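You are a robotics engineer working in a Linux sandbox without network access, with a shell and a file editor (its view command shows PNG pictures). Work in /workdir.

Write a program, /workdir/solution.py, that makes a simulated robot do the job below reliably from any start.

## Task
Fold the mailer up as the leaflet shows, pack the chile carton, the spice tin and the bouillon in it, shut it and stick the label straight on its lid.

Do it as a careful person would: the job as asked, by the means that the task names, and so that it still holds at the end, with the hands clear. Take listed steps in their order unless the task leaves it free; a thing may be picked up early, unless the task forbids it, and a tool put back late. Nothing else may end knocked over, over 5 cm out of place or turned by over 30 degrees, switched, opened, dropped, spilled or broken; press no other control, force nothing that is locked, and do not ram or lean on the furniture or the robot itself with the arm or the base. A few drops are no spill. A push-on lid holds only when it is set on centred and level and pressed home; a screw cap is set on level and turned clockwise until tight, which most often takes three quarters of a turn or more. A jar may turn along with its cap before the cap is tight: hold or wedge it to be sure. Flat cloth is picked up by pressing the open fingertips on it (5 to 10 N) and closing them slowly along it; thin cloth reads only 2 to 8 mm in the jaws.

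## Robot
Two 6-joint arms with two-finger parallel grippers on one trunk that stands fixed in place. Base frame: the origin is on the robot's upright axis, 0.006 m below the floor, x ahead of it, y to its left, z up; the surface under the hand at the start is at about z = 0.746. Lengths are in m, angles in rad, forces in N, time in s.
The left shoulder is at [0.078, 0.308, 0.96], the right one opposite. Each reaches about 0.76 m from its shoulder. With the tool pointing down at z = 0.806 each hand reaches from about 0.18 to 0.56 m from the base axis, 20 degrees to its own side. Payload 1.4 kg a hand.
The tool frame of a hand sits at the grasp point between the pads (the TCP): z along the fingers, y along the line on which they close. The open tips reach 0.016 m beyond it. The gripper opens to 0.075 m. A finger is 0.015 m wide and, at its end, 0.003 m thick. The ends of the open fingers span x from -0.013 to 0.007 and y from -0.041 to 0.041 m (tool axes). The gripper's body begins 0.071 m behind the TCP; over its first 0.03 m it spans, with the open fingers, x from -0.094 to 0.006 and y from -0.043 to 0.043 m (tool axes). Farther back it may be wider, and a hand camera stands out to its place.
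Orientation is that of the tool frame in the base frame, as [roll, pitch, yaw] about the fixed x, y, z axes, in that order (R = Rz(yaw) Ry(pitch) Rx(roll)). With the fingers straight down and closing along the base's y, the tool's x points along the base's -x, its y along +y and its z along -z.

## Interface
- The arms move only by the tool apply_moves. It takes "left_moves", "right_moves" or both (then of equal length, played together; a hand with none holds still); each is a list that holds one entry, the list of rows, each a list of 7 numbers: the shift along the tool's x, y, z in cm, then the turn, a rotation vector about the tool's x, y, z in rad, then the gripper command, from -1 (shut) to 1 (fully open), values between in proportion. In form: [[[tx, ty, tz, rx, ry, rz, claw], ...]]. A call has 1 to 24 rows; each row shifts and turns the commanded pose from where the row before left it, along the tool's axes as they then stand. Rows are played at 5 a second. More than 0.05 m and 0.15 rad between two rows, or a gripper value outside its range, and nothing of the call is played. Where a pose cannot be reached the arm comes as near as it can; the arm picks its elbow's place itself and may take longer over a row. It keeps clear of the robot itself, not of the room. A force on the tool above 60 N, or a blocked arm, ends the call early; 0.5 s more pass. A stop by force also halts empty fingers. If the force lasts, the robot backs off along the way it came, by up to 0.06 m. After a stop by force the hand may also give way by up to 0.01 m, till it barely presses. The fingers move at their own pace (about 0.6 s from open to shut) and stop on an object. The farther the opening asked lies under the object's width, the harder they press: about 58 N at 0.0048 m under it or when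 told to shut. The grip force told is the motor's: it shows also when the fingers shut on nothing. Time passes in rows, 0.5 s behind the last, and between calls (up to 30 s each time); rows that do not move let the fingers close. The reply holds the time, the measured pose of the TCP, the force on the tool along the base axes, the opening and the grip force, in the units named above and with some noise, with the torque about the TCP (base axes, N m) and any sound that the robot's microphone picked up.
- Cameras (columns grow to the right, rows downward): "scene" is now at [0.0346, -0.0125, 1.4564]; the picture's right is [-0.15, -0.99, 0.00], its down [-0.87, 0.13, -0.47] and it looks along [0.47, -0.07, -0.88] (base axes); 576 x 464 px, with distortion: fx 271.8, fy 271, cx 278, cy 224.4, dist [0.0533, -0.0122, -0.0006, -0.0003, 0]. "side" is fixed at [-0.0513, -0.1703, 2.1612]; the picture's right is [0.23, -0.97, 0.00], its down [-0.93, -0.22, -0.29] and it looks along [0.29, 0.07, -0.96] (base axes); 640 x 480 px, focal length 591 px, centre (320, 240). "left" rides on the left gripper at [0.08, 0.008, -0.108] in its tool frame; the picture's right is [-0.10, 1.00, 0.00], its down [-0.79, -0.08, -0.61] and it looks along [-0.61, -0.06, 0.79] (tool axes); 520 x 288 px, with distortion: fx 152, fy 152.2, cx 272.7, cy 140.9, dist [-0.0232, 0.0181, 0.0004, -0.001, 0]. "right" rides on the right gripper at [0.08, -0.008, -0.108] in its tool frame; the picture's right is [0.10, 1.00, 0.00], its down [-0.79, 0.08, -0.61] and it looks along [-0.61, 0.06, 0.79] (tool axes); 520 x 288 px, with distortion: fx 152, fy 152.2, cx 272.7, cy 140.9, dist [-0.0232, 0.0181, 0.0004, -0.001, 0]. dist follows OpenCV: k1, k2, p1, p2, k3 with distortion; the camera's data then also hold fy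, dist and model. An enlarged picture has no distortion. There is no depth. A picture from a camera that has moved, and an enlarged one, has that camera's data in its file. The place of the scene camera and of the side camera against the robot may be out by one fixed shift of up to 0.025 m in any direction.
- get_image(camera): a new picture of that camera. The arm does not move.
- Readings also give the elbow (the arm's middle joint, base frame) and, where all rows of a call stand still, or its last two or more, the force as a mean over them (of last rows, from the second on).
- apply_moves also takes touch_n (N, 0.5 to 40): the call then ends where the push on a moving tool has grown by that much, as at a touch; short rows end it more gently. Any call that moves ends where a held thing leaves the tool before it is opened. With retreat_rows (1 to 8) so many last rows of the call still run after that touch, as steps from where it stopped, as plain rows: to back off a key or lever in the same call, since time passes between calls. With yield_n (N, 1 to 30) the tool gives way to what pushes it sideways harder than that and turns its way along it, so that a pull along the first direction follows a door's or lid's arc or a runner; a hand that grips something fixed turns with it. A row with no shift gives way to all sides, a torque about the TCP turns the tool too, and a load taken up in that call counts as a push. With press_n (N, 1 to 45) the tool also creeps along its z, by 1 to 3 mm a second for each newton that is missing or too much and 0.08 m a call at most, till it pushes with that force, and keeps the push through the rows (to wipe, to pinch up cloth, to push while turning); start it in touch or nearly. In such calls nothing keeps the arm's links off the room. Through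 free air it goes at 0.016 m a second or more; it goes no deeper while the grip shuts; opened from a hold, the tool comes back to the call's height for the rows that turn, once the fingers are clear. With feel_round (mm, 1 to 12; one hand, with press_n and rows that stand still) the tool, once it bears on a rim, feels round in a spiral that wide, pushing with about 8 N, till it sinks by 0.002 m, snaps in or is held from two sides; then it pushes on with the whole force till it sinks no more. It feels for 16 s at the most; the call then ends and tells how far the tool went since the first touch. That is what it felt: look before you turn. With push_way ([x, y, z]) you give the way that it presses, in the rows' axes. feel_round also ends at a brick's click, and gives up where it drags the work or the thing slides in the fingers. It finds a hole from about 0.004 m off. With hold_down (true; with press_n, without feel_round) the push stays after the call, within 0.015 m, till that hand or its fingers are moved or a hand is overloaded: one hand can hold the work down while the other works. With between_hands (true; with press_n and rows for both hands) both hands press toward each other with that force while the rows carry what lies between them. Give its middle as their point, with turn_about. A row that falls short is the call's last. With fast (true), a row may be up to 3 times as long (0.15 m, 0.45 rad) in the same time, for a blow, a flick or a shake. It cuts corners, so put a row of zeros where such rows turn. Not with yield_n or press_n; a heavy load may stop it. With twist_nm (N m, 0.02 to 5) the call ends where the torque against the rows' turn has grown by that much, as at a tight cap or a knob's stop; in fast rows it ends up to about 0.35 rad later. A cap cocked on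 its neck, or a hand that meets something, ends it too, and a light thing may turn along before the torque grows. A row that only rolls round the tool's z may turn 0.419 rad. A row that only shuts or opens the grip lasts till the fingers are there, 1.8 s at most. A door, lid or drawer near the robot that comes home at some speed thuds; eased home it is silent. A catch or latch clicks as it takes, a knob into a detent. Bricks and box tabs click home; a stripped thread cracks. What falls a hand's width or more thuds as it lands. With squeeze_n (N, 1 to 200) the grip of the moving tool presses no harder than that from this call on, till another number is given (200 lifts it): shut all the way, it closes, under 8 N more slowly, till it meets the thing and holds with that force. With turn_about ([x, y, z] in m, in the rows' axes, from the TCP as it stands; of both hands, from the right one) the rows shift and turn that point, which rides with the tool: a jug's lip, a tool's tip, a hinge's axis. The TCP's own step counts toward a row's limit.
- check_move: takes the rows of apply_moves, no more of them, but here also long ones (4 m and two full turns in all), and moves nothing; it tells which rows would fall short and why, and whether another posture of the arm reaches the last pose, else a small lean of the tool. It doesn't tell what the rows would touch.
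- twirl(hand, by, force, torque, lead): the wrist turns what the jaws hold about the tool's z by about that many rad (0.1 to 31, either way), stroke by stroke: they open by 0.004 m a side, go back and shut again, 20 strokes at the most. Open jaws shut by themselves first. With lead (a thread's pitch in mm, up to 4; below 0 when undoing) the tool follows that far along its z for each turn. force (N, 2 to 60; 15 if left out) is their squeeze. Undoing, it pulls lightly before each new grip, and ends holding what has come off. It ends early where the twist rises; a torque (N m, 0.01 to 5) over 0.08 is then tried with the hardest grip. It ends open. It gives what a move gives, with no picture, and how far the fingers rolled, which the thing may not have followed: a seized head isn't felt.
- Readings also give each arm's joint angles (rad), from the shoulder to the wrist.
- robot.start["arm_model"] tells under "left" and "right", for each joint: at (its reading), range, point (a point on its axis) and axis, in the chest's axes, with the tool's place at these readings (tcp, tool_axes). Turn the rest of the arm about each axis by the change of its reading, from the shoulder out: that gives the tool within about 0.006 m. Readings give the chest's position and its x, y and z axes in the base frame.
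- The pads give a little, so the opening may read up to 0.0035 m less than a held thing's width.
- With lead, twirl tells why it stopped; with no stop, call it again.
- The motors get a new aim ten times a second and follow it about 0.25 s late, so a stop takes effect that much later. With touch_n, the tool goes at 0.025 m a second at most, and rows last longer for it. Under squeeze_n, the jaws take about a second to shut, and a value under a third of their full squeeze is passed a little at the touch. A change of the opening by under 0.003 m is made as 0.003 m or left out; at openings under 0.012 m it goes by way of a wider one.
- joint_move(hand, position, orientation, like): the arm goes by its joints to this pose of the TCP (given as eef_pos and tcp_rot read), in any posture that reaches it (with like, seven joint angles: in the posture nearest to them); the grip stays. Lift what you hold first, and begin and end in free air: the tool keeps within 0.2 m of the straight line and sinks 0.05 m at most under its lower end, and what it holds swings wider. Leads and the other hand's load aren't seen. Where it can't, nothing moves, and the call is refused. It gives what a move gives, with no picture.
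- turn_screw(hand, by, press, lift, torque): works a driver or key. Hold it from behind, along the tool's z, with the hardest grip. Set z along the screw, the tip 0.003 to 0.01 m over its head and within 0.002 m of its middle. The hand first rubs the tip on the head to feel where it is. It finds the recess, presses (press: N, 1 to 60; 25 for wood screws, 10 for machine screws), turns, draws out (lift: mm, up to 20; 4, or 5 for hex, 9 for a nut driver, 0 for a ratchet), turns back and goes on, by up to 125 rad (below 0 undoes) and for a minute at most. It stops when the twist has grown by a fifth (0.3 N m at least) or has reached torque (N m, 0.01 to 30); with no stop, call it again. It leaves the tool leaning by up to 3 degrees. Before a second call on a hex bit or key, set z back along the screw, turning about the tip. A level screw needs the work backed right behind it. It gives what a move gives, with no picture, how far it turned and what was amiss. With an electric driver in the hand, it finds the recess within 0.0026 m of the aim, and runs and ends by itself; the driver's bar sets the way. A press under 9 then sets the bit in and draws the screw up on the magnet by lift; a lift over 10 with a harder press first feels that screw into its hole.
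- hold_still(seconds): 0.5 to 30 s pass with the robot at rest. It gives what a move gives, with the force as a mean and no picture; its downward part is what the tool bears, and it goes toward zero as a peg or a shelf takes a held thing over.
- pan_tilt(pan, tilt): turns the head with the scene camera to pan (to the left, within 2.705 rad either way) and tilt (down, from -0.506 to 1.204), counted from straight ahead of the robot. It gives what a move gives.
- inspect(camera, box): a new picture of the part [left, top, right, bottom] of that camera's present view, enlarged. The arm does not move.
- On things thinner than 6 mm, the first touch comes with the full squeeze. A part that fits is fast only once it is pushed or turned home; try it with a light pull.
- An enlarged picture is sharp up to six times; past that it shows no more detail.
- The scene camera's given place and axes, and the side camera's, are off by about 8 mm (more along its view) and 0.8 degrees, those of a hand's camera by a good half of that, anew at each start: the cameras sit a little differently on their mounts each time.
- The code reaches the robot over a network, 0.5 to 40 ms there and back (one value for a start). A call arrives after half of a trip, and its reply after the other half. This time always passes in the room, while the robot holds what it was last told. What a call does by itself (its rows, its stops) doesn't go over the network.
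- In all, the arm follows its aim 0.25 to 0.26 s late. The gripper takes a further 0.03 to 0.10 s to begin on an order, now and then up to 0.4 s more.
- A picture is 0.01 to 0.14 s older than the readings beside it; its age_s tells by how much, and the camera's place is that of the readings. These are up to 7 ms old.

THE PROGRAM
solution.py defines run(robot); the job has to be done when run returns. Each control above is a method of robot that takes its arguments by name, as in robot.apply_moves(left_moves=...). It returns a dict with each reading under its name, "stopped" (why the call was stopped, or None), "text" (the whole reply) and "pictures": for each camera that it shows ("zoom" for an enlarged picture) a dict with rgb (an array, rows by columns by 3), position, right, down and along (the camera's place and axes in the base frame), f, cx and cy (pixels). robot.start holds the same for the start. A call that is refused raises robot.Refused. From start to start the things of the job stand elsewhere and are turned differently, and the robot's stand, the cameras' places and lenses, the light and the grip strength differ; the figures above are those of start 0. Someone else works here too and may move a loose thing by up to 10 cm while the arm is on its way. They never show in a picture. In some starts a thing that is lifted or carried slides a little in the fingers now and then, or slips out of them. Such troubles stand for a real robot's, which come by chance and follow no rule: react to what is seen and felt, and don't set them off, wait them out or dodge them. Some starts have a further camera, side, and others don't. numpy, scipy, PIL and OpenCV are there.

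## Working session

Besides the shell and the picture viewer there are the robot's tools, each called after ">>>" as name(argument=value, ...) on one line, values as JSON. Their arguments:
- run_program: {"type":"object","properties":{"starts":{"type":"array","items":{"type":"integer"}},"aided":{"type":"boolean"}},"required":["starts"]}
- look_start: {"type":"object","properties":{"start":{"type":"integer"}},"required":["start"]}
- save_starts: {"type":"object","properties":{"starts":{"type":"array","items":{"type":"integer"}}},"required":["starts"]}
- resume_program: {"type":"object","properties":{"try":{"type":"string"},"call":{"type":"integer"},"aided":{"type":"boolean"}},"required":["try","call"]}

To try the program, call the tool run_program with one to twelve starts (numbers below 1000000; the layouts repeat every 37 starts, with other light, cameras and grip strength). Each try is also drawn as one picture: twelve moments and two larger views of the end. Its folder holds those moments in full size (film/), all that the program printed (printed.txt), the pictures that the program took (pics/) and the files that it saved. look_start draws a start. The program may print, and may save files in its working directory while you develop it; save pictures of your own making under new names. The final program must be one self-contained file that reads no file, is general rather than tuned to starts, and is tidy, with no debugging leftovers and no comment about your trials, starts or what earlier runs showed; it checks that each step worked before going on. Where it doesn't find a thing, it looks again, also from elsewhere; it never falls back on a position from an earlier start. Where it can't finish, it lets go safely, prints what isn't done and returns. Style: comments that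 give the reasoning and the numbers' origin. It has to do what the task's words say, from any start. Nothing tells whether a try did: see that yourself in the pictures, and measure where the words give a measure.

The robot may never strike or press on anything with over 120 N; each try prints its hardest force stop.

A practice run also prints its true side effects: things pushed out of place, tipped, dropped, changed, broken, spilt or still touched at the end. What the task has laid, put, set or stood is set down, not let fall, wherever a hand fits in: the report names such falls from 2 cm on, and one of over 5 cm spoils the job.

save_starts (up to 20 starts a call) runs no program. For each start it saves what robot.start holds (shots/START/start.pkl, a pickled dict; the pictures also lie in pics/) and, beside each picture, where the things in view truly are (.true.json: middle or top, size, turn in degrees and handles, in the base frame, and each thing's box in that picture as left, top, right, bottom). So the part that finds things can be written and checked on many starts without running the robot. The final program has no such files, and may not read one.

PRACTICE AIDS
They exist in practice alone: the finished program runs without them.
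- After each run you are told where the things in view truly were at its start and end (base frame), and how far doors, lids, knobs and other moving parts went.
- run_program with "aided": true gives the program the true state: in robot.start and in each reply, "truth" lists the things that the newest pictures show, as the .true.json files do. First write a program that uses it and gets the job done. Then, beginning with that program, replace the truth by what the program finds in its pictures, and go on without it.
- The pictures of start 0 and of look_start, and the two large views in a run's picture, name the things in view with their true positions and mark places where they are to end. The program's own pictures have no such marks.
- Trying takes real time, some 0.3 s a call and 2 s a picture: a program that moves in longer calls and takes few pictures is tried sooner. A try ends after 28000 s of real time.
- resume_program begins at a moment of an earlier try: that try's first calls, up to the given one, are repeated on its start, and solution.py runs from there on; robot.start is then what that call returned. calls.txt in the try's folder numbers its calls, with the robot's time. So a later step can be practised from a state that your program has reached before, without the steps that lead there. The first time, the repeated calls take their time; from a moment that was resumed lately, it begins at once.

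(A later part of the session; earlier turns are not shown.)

```bash
cd /workdir && wc -l src/*.py && ls
```

```text
   131 src/10_kin.py
   239 src/15_arm.py
   142 src/20_see.py
   126 src/25_blank.py
    91 src/30_mailer.py
   163 src/35_plan.py
   184 src/40_eyes.py
   178 src/45_move.py
   197 src/47_job.py
    85 src/48_slide.py
   177 src/49_packs.py
   114 src/49_place.py
   392 src/50_fold.py
   141 src/60_lid.py
   115 src/65_label.py
    17 src/70_run.py
  2492 total
dev.py
devgeo.py
dry
exp
last
lg
lq
mk
old
pics
runs
shots
sm
solution.py
src
start0
tmp
```

```bash
cd /workdir && cat src/50_fold.py
```

```text
# ------------------------------------------------------- folding up the tray

# A crease springs back to about 0.58 of the angle at which it was held for some seconds. So each is folded to
# about 150 degrees to rest at 90. The steps below give mm and degrees in the mailer's frame, and forces in N.

class Fold(Manoeuvre):
    """A manoeuvre that is to leave some creases at these angles; the first of them at no less than `least`."""

    def __init__(self, arm, make, touch, leaves, least, play=Job.move, **free):
        super().__init__(arm, make, touch, **free)
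        self.leaves, self.least, self.play, self.crease = leaves, least, play, next(iter(leaves))
        self.tries = 0
        self.secure = lambda: True      # what else has to hold


def swaying(**leans):
    """Settings for a hand's lean at the start of a manoeuvre and at its end."""
    return leans | {"last_" + name: value for name, value in leans.items()}


def swayed(arm, leans, share):
    share = np.clip(share, 0, 1)
    return leaning(arm, *((1 - share) * leans[name] + share * leans["last_" + name] for name in ("out", "back", "spin")))


def moved(steps, shift):
    return [Step(shifted(step.pose, shift), step.push, step.opening, step.rows) for step in steps]


def pressing(x, y, force):
    """A way to hold the mailer: pressed on the table, where that is clear of the other hand's steps."""
    def hold(job, arm, beside):
        def make(x, y, out, back, spin):
            above, near, on = (job.mailer.hand((x, y, z), leaning(arm, out, back, spin)) for z in (30, 10, 3))
            return [Step(above, opening=0), Step(near, rows=2), Step(on, rows=3), Step(on, counter - force * EZ)]

        # The table's friction alone takes only about 9 N, so the hold also pulls against half of the other hand's push.
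        pushes = np.array([NO_PUSH] + [step.push for step in beside if step.push is not None])
        counter = (pushes.max(0) + pushes.min(0)) * (-0.5, -0.5, 0)
        *steps, last = job.steps_for(Manoeuvre(arm, make, x=x, y=y, out=(30, 0, 55), back=(15, -15, 45), spin=(0, -90, 130)), beside)
        job.reach(arm, steps[0])
        job.move(arm, steps[1:], rest=0)
        if arm.pose[2, 3] > arm.goal[2, 3] + 0.012:
            raise Trouble("something is in the holding hand's way")
        # The robot calls a press that needs too great a lead "blocked" and lets off: then press less.
        for less in (0, 5, 10):
            if not job.hands.move({arm: Step(last.pose, last.push + less * EZ, rows=4)}):
                break

    return hold


def fold_in_turn(job, hold, *folds):
    """Make some folds with one hand while the other holds the mailer."""
    mailer, arm = job.mailer, folds[0].arm

    def left_to_do():
        return [fold for fold in folds if mailer.angles[fold.crease] < fold.least or not fold.secure()]

    def attempt():
        making_room(job)
        todo, before, steps = left_to_do(), dict(mailer.angles), []
        for fold in todo:
            steps += job.steps_for(fold)
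            mailer.angles |= fold.leaves
        mailer.angles = before
        job.steadying = job.other(arm)
        hold(job, job.steadying, steps)
        job.look_if_still()
        for fold in todo:
            first, *steps = job.steps_for(fold)
            job.reach(arm, first)
            fold.tries += 1
            fold.play(job, arm, steps)
            mailer.angles |= fold.leaves
            job.park(arm)
            if fold is not todo[-1]:
                job.look(fold.leaves)
            if fold in left_to_do():
                break

    insist(job, "fold the " + " and the ".join(fold.crease for fold in folds), lambda: not left_to_do(), attempt,
           [name for fold in folds for name in fold.leaves], tries=3 + len(folds))


def prising(edge, force, lift, load):
    """The tip is blunt and cannot wedge under flat card. So it lifts the edge by friction and eases it down:
    the crease's own friction then keeps the edge a good mm off the table, which is enough for the tip."""
    return [edge.step(-6, 30), edge.step(-4, 8), edge.step(-3, -2, (0, -2)), edge.step(0, -2, (force, -1)),
            edge.step(0, 0, (force, 0.5), rows=2), edge.step(lift ** 2 / 200, lift, (force, load), rows=6),
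            edge.step(0, 0.4 * lift, (force / 2, 0.5), rows=5), edge.step(-1, 0.35 * lift, rows=4),
            edge.step(-5, 0.3 * lift, rows=2), edge.step(-3, -2, (0, -2)), edge.step(0, -2, (0.75 * force, -1))]


def prise_and_fold(job, arm, steps):
    """Play the prising steps but the first, and those that follow, all shifted to where the table and the edge were felt."""
    job.move(arm, steps[:3])
    # Going on from where the tip has stuck leaves no force along the edge, which would make it slide off.
    stuck = arm.pose[:3, 3] - arm.goal[:3, 3] - 1.8 * MM * EZ
    job.move(arm, moved(steps[3:5], stuck))
    inward = unit(steps[2].push * (1, 1, 0))
    felt = np.clip(stuck[2], -2 * MM, 1.5 * MM) * EZ + np.clip(stuck @ inward - 2 * MM, -4 * MM, 0) * inward
    job.move(arm, moved(steps[5:6], (stuck + felt) / 2) + moved(steps[6:10], felt), rest=0)
    job.move(arm, moved(steps[10:13], felt), rest=0)
    job.move(arm, moved(steps[13:], felt))


def front_wall_lift(job):
    def make(x, ramp, lean):
        edge = Edge(job.mailer, (x, -129.4), EY, EX)

        def behind(angle, radius, force=5.8):
            run, rise = polar(radius, angle)
            return edge.step(63 - run, rise, polar(force, np.interp(angle, (0, 25, 60, 150), (0, 32, 25, -60))),
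                             np.interp(angle, (60, 100), (ramp, 10)), np.interp(angle, (25, 100), (0, lean)),
                             folds={"front wall": angle})

        # A first bend of 25 degrees leaves the edge 5 mm up, for a better purchase. Past 145 the ears would buckle.
        now = job.mailer.angles["front wall"]
        if now < 25:
            steps = prising(edge, 8.5, 9, 1.5) + [behind(0, 62), behind(10, 61), behind(25, 60), behind(12, 62, 3), behind(3, 64, 0)]
        else:
            steps = moved([behind(now - 20, 75, 0)], 0.02 * EZ)
        steps += [behind(angle, np.interp(angle, (0, 60), (60, 50))) for angle in (0, 10, 25, 40, 55, 70, 90, 110, 128) if angle > now - 25]
        fold.play = prise_and_fold if now < 25 else Job.move
        return steps + behind(144, 50).held(15) + [behind(115, 50, 3), behind(90, 50, 0), behind(57, 50, 0)]

    fold = Fold(job.right, make, {"front wall": 40}, {"front wall": 83, "left front ear": -5, "right front ear": -5}, 76,
                x=(26, 24, 40), ramp=(22, 12, 24), lean=(25, 0, 35))
    return fold


def by_front_wall(job, arm, beside):
    """A way to hold the mailer once its front wall is up; this also sets that wall upright."""
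    def make(x, lean):
        above, on = (on_front_wall(job.mailer, arm, x, lean, radius) for radius in (85, 36))
        return [Step(above, opening=0.03), Step(on), Step(on_front_wall(job.mailer, arm, x, lean, 36, 90), -15 * EZ, 0.003)]

    above, on, down = job.steps_for(Manoeuvre(arm, make, {"front wall": 50, "lid": 0}, x=(25, 0, 65), lean=(20, 0, 38)), beside)
    job.reach(arm, above)
    job.move(arm, [on], rest=0)
    job.grip(arm, 35)
    job.move(arm, [Step(shifted(down.pose, (arm.pose - on.pose)[:3, 3]), down.push, rows=3)])
    job.mailer.angles["front wall"] = 90


def blank_tipping(job, place):
    """Lift the blank's left side by its front wall, draw it to a place and set it down."""
    mailer = job.mailer

    def make(x, lean):
        def at(pose, **more):
            return on_front_wall(Mailer(pose, mailer.angles), job.right, x, lean, **more)

        hinge = frame(pos=(0.2, 0, 0))
        tipped = hinge @ frame(turn(EY, 11 * DEG)) @ inverse(hinge)
        return [Step(at(mailer.pose, radius=85), opening=0.04), Step(at(mailer.pose), rows=3),
                Step(at(mailer.pose @ tipped), opening=0, rows=5), Step(at(place @ tipped)),
                Step(at(place, angle=78), rows=6), Step(at(place, angle=78), opening=0.04, rows=3), Step(at(place, radius=85, angle=78))]

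    return Manoeuvre(job.right, make, {"front wall": 40}, x=(30, 25, 60), lean=(15, 0, 35))


def under_lid(mailer, back, ahead, down=0.4, load=1.0, out=0):
    """The left fingers under the lid, with the back wall at some angle. The wing's crease is weak, so they level
    out and slide on from the wing as soon as the lid is high enough."""
    folds = {"back wall": back, "lid": load * np.interp(back, (0, 31, 70, 125), (0, 10, 10, 4)), "left lid wing": 25 * load * (back < 60)}
    lid = mailer.folded(folds)["lid"]
    x, depth = np.interp(back, (0, 12, 25, 50), (-118, -108, -80, -70)), np.interp(back, (12, 50), (10, 5))
    y = np.interp(back, (70, 125), (205, 135))      # at last by its crease, or it would bend down on the front wall
    at = carry(lid, np.array([x, y, -depth]) * MM) / MM
    at[2] = max(at[2], 7)
    push = mailer.way(350 / (y - 66.5) * load * min(1, back / 31) * lid[:3, 2])
    rot = pointing((*polar(1, ahead), -np.interp(back, (0, 12, 25, 40, 80, 125), (0.57, 0.3, 0.05, 0, 0.1, down))), -EY)
    return Step(mailer.hand(at - (*polar(out, ahead), 0), rot), push, 0, folds=folds)


def lid_lift(job):
    def make(ahead):
        near = under_lid(job.mailer, 0, ahead, load=0, out=45)
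        return (moved([near], 0.03 * EZ) + [near] + [under_lid(job.mailer, back, ahead, load=load) for back, load in (
            (0, 1), (6, 1), (12, 1), (20, 1), (40, 1), (55, 1), (70, 1), (55, 0.5), (38, 0))] + [under_lid(job.mailer, 28, ahead, load=0, out=100)])

    return Manoeuvre(job.left, make, {"left lid wing": 120, "lid": 40}, ahead=(10, 0, 35))


def start_back_wall(job):
    """The back wall has no free edge, so it is raised by the lid's left wing. To let the left fingers under that,
    the right hand tips the blank up, and meanwhile draws it to where the rest is done. It lets go only once
    they have levelled out: the wing would slide off sloping ones."""
    making_room(job)
    tipping = job.steps_for(blank_tipping(job, job.work_place))
    job.reach(job.right, tipping[0])
    job.look_if_still()
    job.move(job.right, tipping[1:2])
    job.grip(job.right, 30)
    job.move(job.right, tipping[2:4])
    job.mailer.pose, job.steadying = job.work_place, job.right
    lift = lid_lift(job)
    steps = job.steps_for(lift)
    job.reach(job.left, steps[0])
    job.move(job.left, steps[1:3])
    job.move(job.left, steps[3:6])
    job.move(job.right, tipping[4:])
    job.right.holding = False
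    pressing((0, -40, 50), (10, -15, 30), 22)(job, job.right, steps[5:])
    job.mailer.angles |= steps[5].folds
    job.look()
    job.move(job.left, lift.steps()[6:])
    job.mailer.angles |= {"back wall": 33, "lid": 0, "left lid wing": 10}


def back_wall_push(job):
    def make(ahead, last_ahead, down):
        def at(back, **more):
            return under_lid(job.mailer, back, np.interp(back, (50, 110), (ahead, last_ahead)), down, **more)

        now = job.mailer.angles["back wall"]
        steps = moved([at(now - 7, load=0, out=out) for out in (100, 0)], 0)
        steps += [at(back, load=min((back - now) / 35, 1)) for back in (55, 70, 85, 100, 115, 130) if back > now]
        return steps + at(148).held(15) + [at(120, load=0.7), at(105, load=0.4), at(90, load=0.2), at(73, load=0), at(73, load=0, out=100)]

    return Fold(job.left, make, {"left lid wing": 120, "lid": 40}, {"back wall": 83, "lid": 0, "left back ear": -5, "right back ear": -5},
                76, ahead=(10, 0, 35), last_ahead=(-10, -25, 15), down=(0.5, 0.2, 0.9))


def ear_push(job, arm, end):
    """Push an ear round with the shut fingers; `end` is -1 at the front wall and 1 at the back wall.
    The push is low and far out: higher up it would tip the wall, till the ear's corner locked on the card below."""
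    mailer, name = job.mailer, f"{arm.side} {'front' if end < 0 else 'back'} ear"

    def make(**leans):
        def behind(angle, force=0.0, up=0):
            ear = mailer.folded({name: angle})[name]
            at = carry(ear, np.array([arm.sign * 151, end * 88, -6]) * MM) / MM
            return Step(mailer.hand(at + up * EZ, swayed(arm, leans, angle / 155)), mailer.way(force * ear[:3, 2]), 0,
                        folds={name: max(angle, now)})

        now = mailer.angles[name]
        *pushes, last = (behind(angle, 1.4) for angle in np.linspace(now, 157, 7))
        return [behind(now - 25, up=55), behind(now - 25), *pushes, *last.held(4), behind(118), behind(76), behind(76, up=55)]

    return Fold(arm, make, {f"{arm.side} front ear": 60, f"{arm.side} back ear": 60, name: 3}, {name: 90}, 72,
                **swaying(out=(20, 0, 55), back=(10, -25, 35), spin=(0, -90, 130)))


def back_wall_nudge(job, arm):
    """Folding the ears has drawn the back wall outward, which lifts them too high for the side walls to close over
    them. A folded crease stays where it is put within some degrees, so a nudge at the top sets it upright again."""
    mailer = job.mailer

    def make(x, out, back, spin):
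        def behind(angle, load=0, up=0):
            folds = {"back wall": max(angle, now), "lid": 14 * load, "tuck flap": 4 * load}
            at = carry(mailer.folded(folds | {"back wall": angle})["tuck flap"], np.array([arm.sign * x, 298, -6]) * MM) / MM
            return Step(mailer.hand(at + up * EZ, leaning(arm, out, back, spin)), mailer.way(-0.55 * load * EY), 0, 2, folds)

        now = mailer.angles["back wall"]
        clear = min(now, 85) - 5
        return [behind(clear, up=35), behind(clear), *behind(93 + 3 * fold.tries, 1).held(1), behind(clear), behind(clear, up=35)]

    def play(job, arm, steps):
        job.move(arm, steps)
        fold.least -= 3     # what a nudge cannot give has to do

    fold = Fold(arm, make, {"tuck flap": 35}, {"back wall": 87}, 86, play, x=(72, 40, 74), out=(40, 0, 70), back=(10, -15, 40), spin=(0, -90, 130))
    return fold


def side_folds(arm, outer, rolled):
    return {arm.side + " outer wall": outer, arm.side + " wall top": rolled / 2, arm.side + " inner wall": rolled / 2}


def on_inner_wall(outer, rolled, along):
    """Where (mm out and up) a point on the inner wall's back is, so far from its crease, and the wall's heading."""
    heading = outer + rolled
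    return (103.3, 0) + np.sum([polar(63, outer), polar(6.9, outer + rolled / 2), polar(along, heading),
                                polar(2.5, heading - 90)], axis=0), heading


def side_lift(job, arm):
    """Raise a side's outer wall, with the inner wall as its handle."""
    def make(y, lean):
        edge = Edge(job.mailer, (arm.sign * 234.7, y), -arm.sign * EX, -EY)

        def under(outer, load=1.0, up=0):
            rolled = 0.8 * load * min(outer, 36)
            (x, z), heading = on_inner_wall(outer, rolled, 45)
            return edge.step(234.7 - x, max(z - np.interp(heading, (10, 45), (12, 0)), 3) + up,
                             polar(2.2 * load * min(outer / 31, 1), 90 - heading), np.clip(105 - heading, 10, 45),
                             np.interp(outer, (0, 60), (0, lean)), 1, side_folds(arm, outer, rolled))

        return (prising(edge, 5, 22, 0.7) + [edge.step(3, 5, (2, 1), 25)] + [under(outer) for outer in (12, 25, 40, 58, 75)]
                + under(90).held(3) + [under(72, 0.6), under(54, 0.2), under(54, 0.2, 45)])

    return Fold(arm, make, {arm.side + " inner wall": 60}, side_folds(arm, 54, 8), 30, prise_and_fold, y=(-3, -10, 10), lean=(18, 0, 35))


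def side_roll(job, arm):
    """Roll an inner wall over the ears with the inner finger; the outer one comes down behind the outer wall."""
    mailer = job.mailer

    def make(y, back):
        def finger(x, z, out, opening, which):
            rot = leaning(arm, out, back)
            return mailer.hand((arm.sign * x, y, z), rot, (0, np.sign(rot[0, 1]) * arm.sign * which * opening / 2, 0))

        def over(outer, rolled, load=1.0, off=0):
            (x, z), heading = on_inner_wall(outer, rolled, np.interp(rolled, (110, 156), (46, 56)))
            x, z = np.add((x, z), polar(off, heading - 90))
            opening = min(np.interp(heading, (100, 150), (30, 72)), np.interp(heading, (180, 215), (122 if fresh else 107, 107)) - x * (heading > 140))
            # At last the outer finger takes the sideways part of the push.
            sideways, upward = polar(load * np.interp(rolled, (0, 40, 180), (0, 2.5, 3.5)), heading + 90)
            return Step(finger(x, z, np.interp(heading, (100, 180, 240), (30, 15, 3)), opening, -1),
                        mailer.way((arm.sign * min(sideways, 0), 0, upward)), opening * MM, 2, side_folds(arm, outer, rolled))

        def behind(outer):
            x, z = np.add((103.3, 0), polar(54, outer - 3))
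            return Step(finger(x, z, 42, 56, 1), NO_PUSH, 0.056, 2, side_folds(arm, outer, rolled))

        outer, top, inner = (mailer.angles[name] for name in side_folds(arm, 0, 0))
        rolled = top + inner
        fresh = rolled < 45
        if fresh:
            steps = [over(outer, rolled, 0, 20), over(outer, rolled, 0, 3), over((outer + 90) / 2, rolled + 15, 0.7)]
        else:       # it has sprung open again, and would now run into the ears if the outer wall were not set up first
            steps = [behind(angle) for angle in np.linspace(outer - 12, 92, 4)]
        steps += [over(90, angle) for angle in np.linspace(max(rolled, 30), 156, 8)]
        return steps + [Step(finger(100, z, 0, 0, 0), -force * EZ, 0.03, 3, side_folds(arm, 90, 180)) for z, force in ((12, 0), (12, 24), (90, 0))]

    # Unless the tabs are in their slots, the outer wall springs back to about 50 degrees.
    touch = dict.fromkeys([*side_folds(arm, 0, 0), arm.side + " front ear", arm.side + " back ear"], 80)
    fold, clicks = Fold(arm, make, touch, side_folds(arm, 90, 180), 80, y=(-5, -30, 10), back=(15, 0, 30)), job.hands.clicks + 2
    fold.play = lambda job, arm, steps: roll_and_lock(job, arm, steps, clicks)
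    fold.secure = lambda: job.hands.clicks >= clicks or fold.tries >= 3
    return fold


def roll_and_lock(job, arm, steps, clicks):
    """`clicks` is how many will have been heard once both tabs are home."""
    def squeeze(step, force):
        if job.hands.move({arm: step}, rest=5, squeeze_n=force):     # the robot may take the layers' snapping together for a loss
            job.hands.move({arm: step}, rest=5)

    *rolling, low, pressed, high = steps
    arm.holding = True
    job.move(arm, rolling[:-4], rest=0)
    job.move(arm, rolling[-4:], rest=0, touch_n=35)
    if arm.pose[2, 3] > arm.goal[2, 3] + 0.03:
        raise Trouble("the inner wall has caught on an ear")
    # The tabs jam on the floor 20 mm short of their slots. Pulling up and rocking the hand lifts them along.
    for out in (6, -4, 9, -6, 12, -6, 12):
        squeeze(Step(frame(turn(job.mailer.way(EY), arm.sign * out * DEG) @ low.pose[:3, :3], low.pose[:3, 3]), 11 * EZ, 0, 3), 200)
        if arm.width < 0.0112:      # three layers of card
            # The inner wall gets the most of a downward push just as the loosening grip begins to slip.
            for force in (200, 30, 22, 16, 12, 9):
                if job.hands.clicks < clicks:
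                    squeeze(Step(pressed.pose, pressed.push, rows=3), force)
            break
    job.move(arm, [Step(low.pose, NO_PUSH, rows=5), *(Step(step.pose, opening=arm.width + 0.02, rows=3) for step in (low, high))])
    arm.holding = False


def front_wall(job):
    # The hold is in line with the push, or that would turn the blank.
    fold_in_turn(job, pressing((20, 0, 30), (10, -10, 28), 30), front_wall_lift(job))


def back_wall(job):
    insist(job, "lift the back wall", lambda: job.mailer.angles["back wall"] > 22, lambda: start_back_wall(job), ["back wall", "left lid wing"])
    fold_in_turn(job, pressing((138, 125, 160), (0, -30, 30), 30), back_wall_push(job))


ON_FLOOR = pressing((0, -60, 60), (0, -35, 35), 20)


def ears(job):
    for arm in (job.right, job.left):
        fold_in_turn(job, ON_FLOOR, *(ear_push(job, arm, end) for end in (-1, 1)))


def sides(job):
    for arm in (job.right, job.left):
        fold_in_turn(job, ON_FLOOR, side_lift(job, arm))
        fold_in_turn(job, by_front_wall, back_wall_nudge(job, arm), side_roll(job, arm))
        locked = side_folds(arm, 90, 180) | {f"{arm.side} {end} ear": 90 for end in ("front", "back")}
        job.mailer.angles |= locked
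        job.covered |= set(locked)
    job.mailer.angles |= {"front wall": 90, "back wall": 90}
    job.covered |= {"front wall", "back wall"}
```

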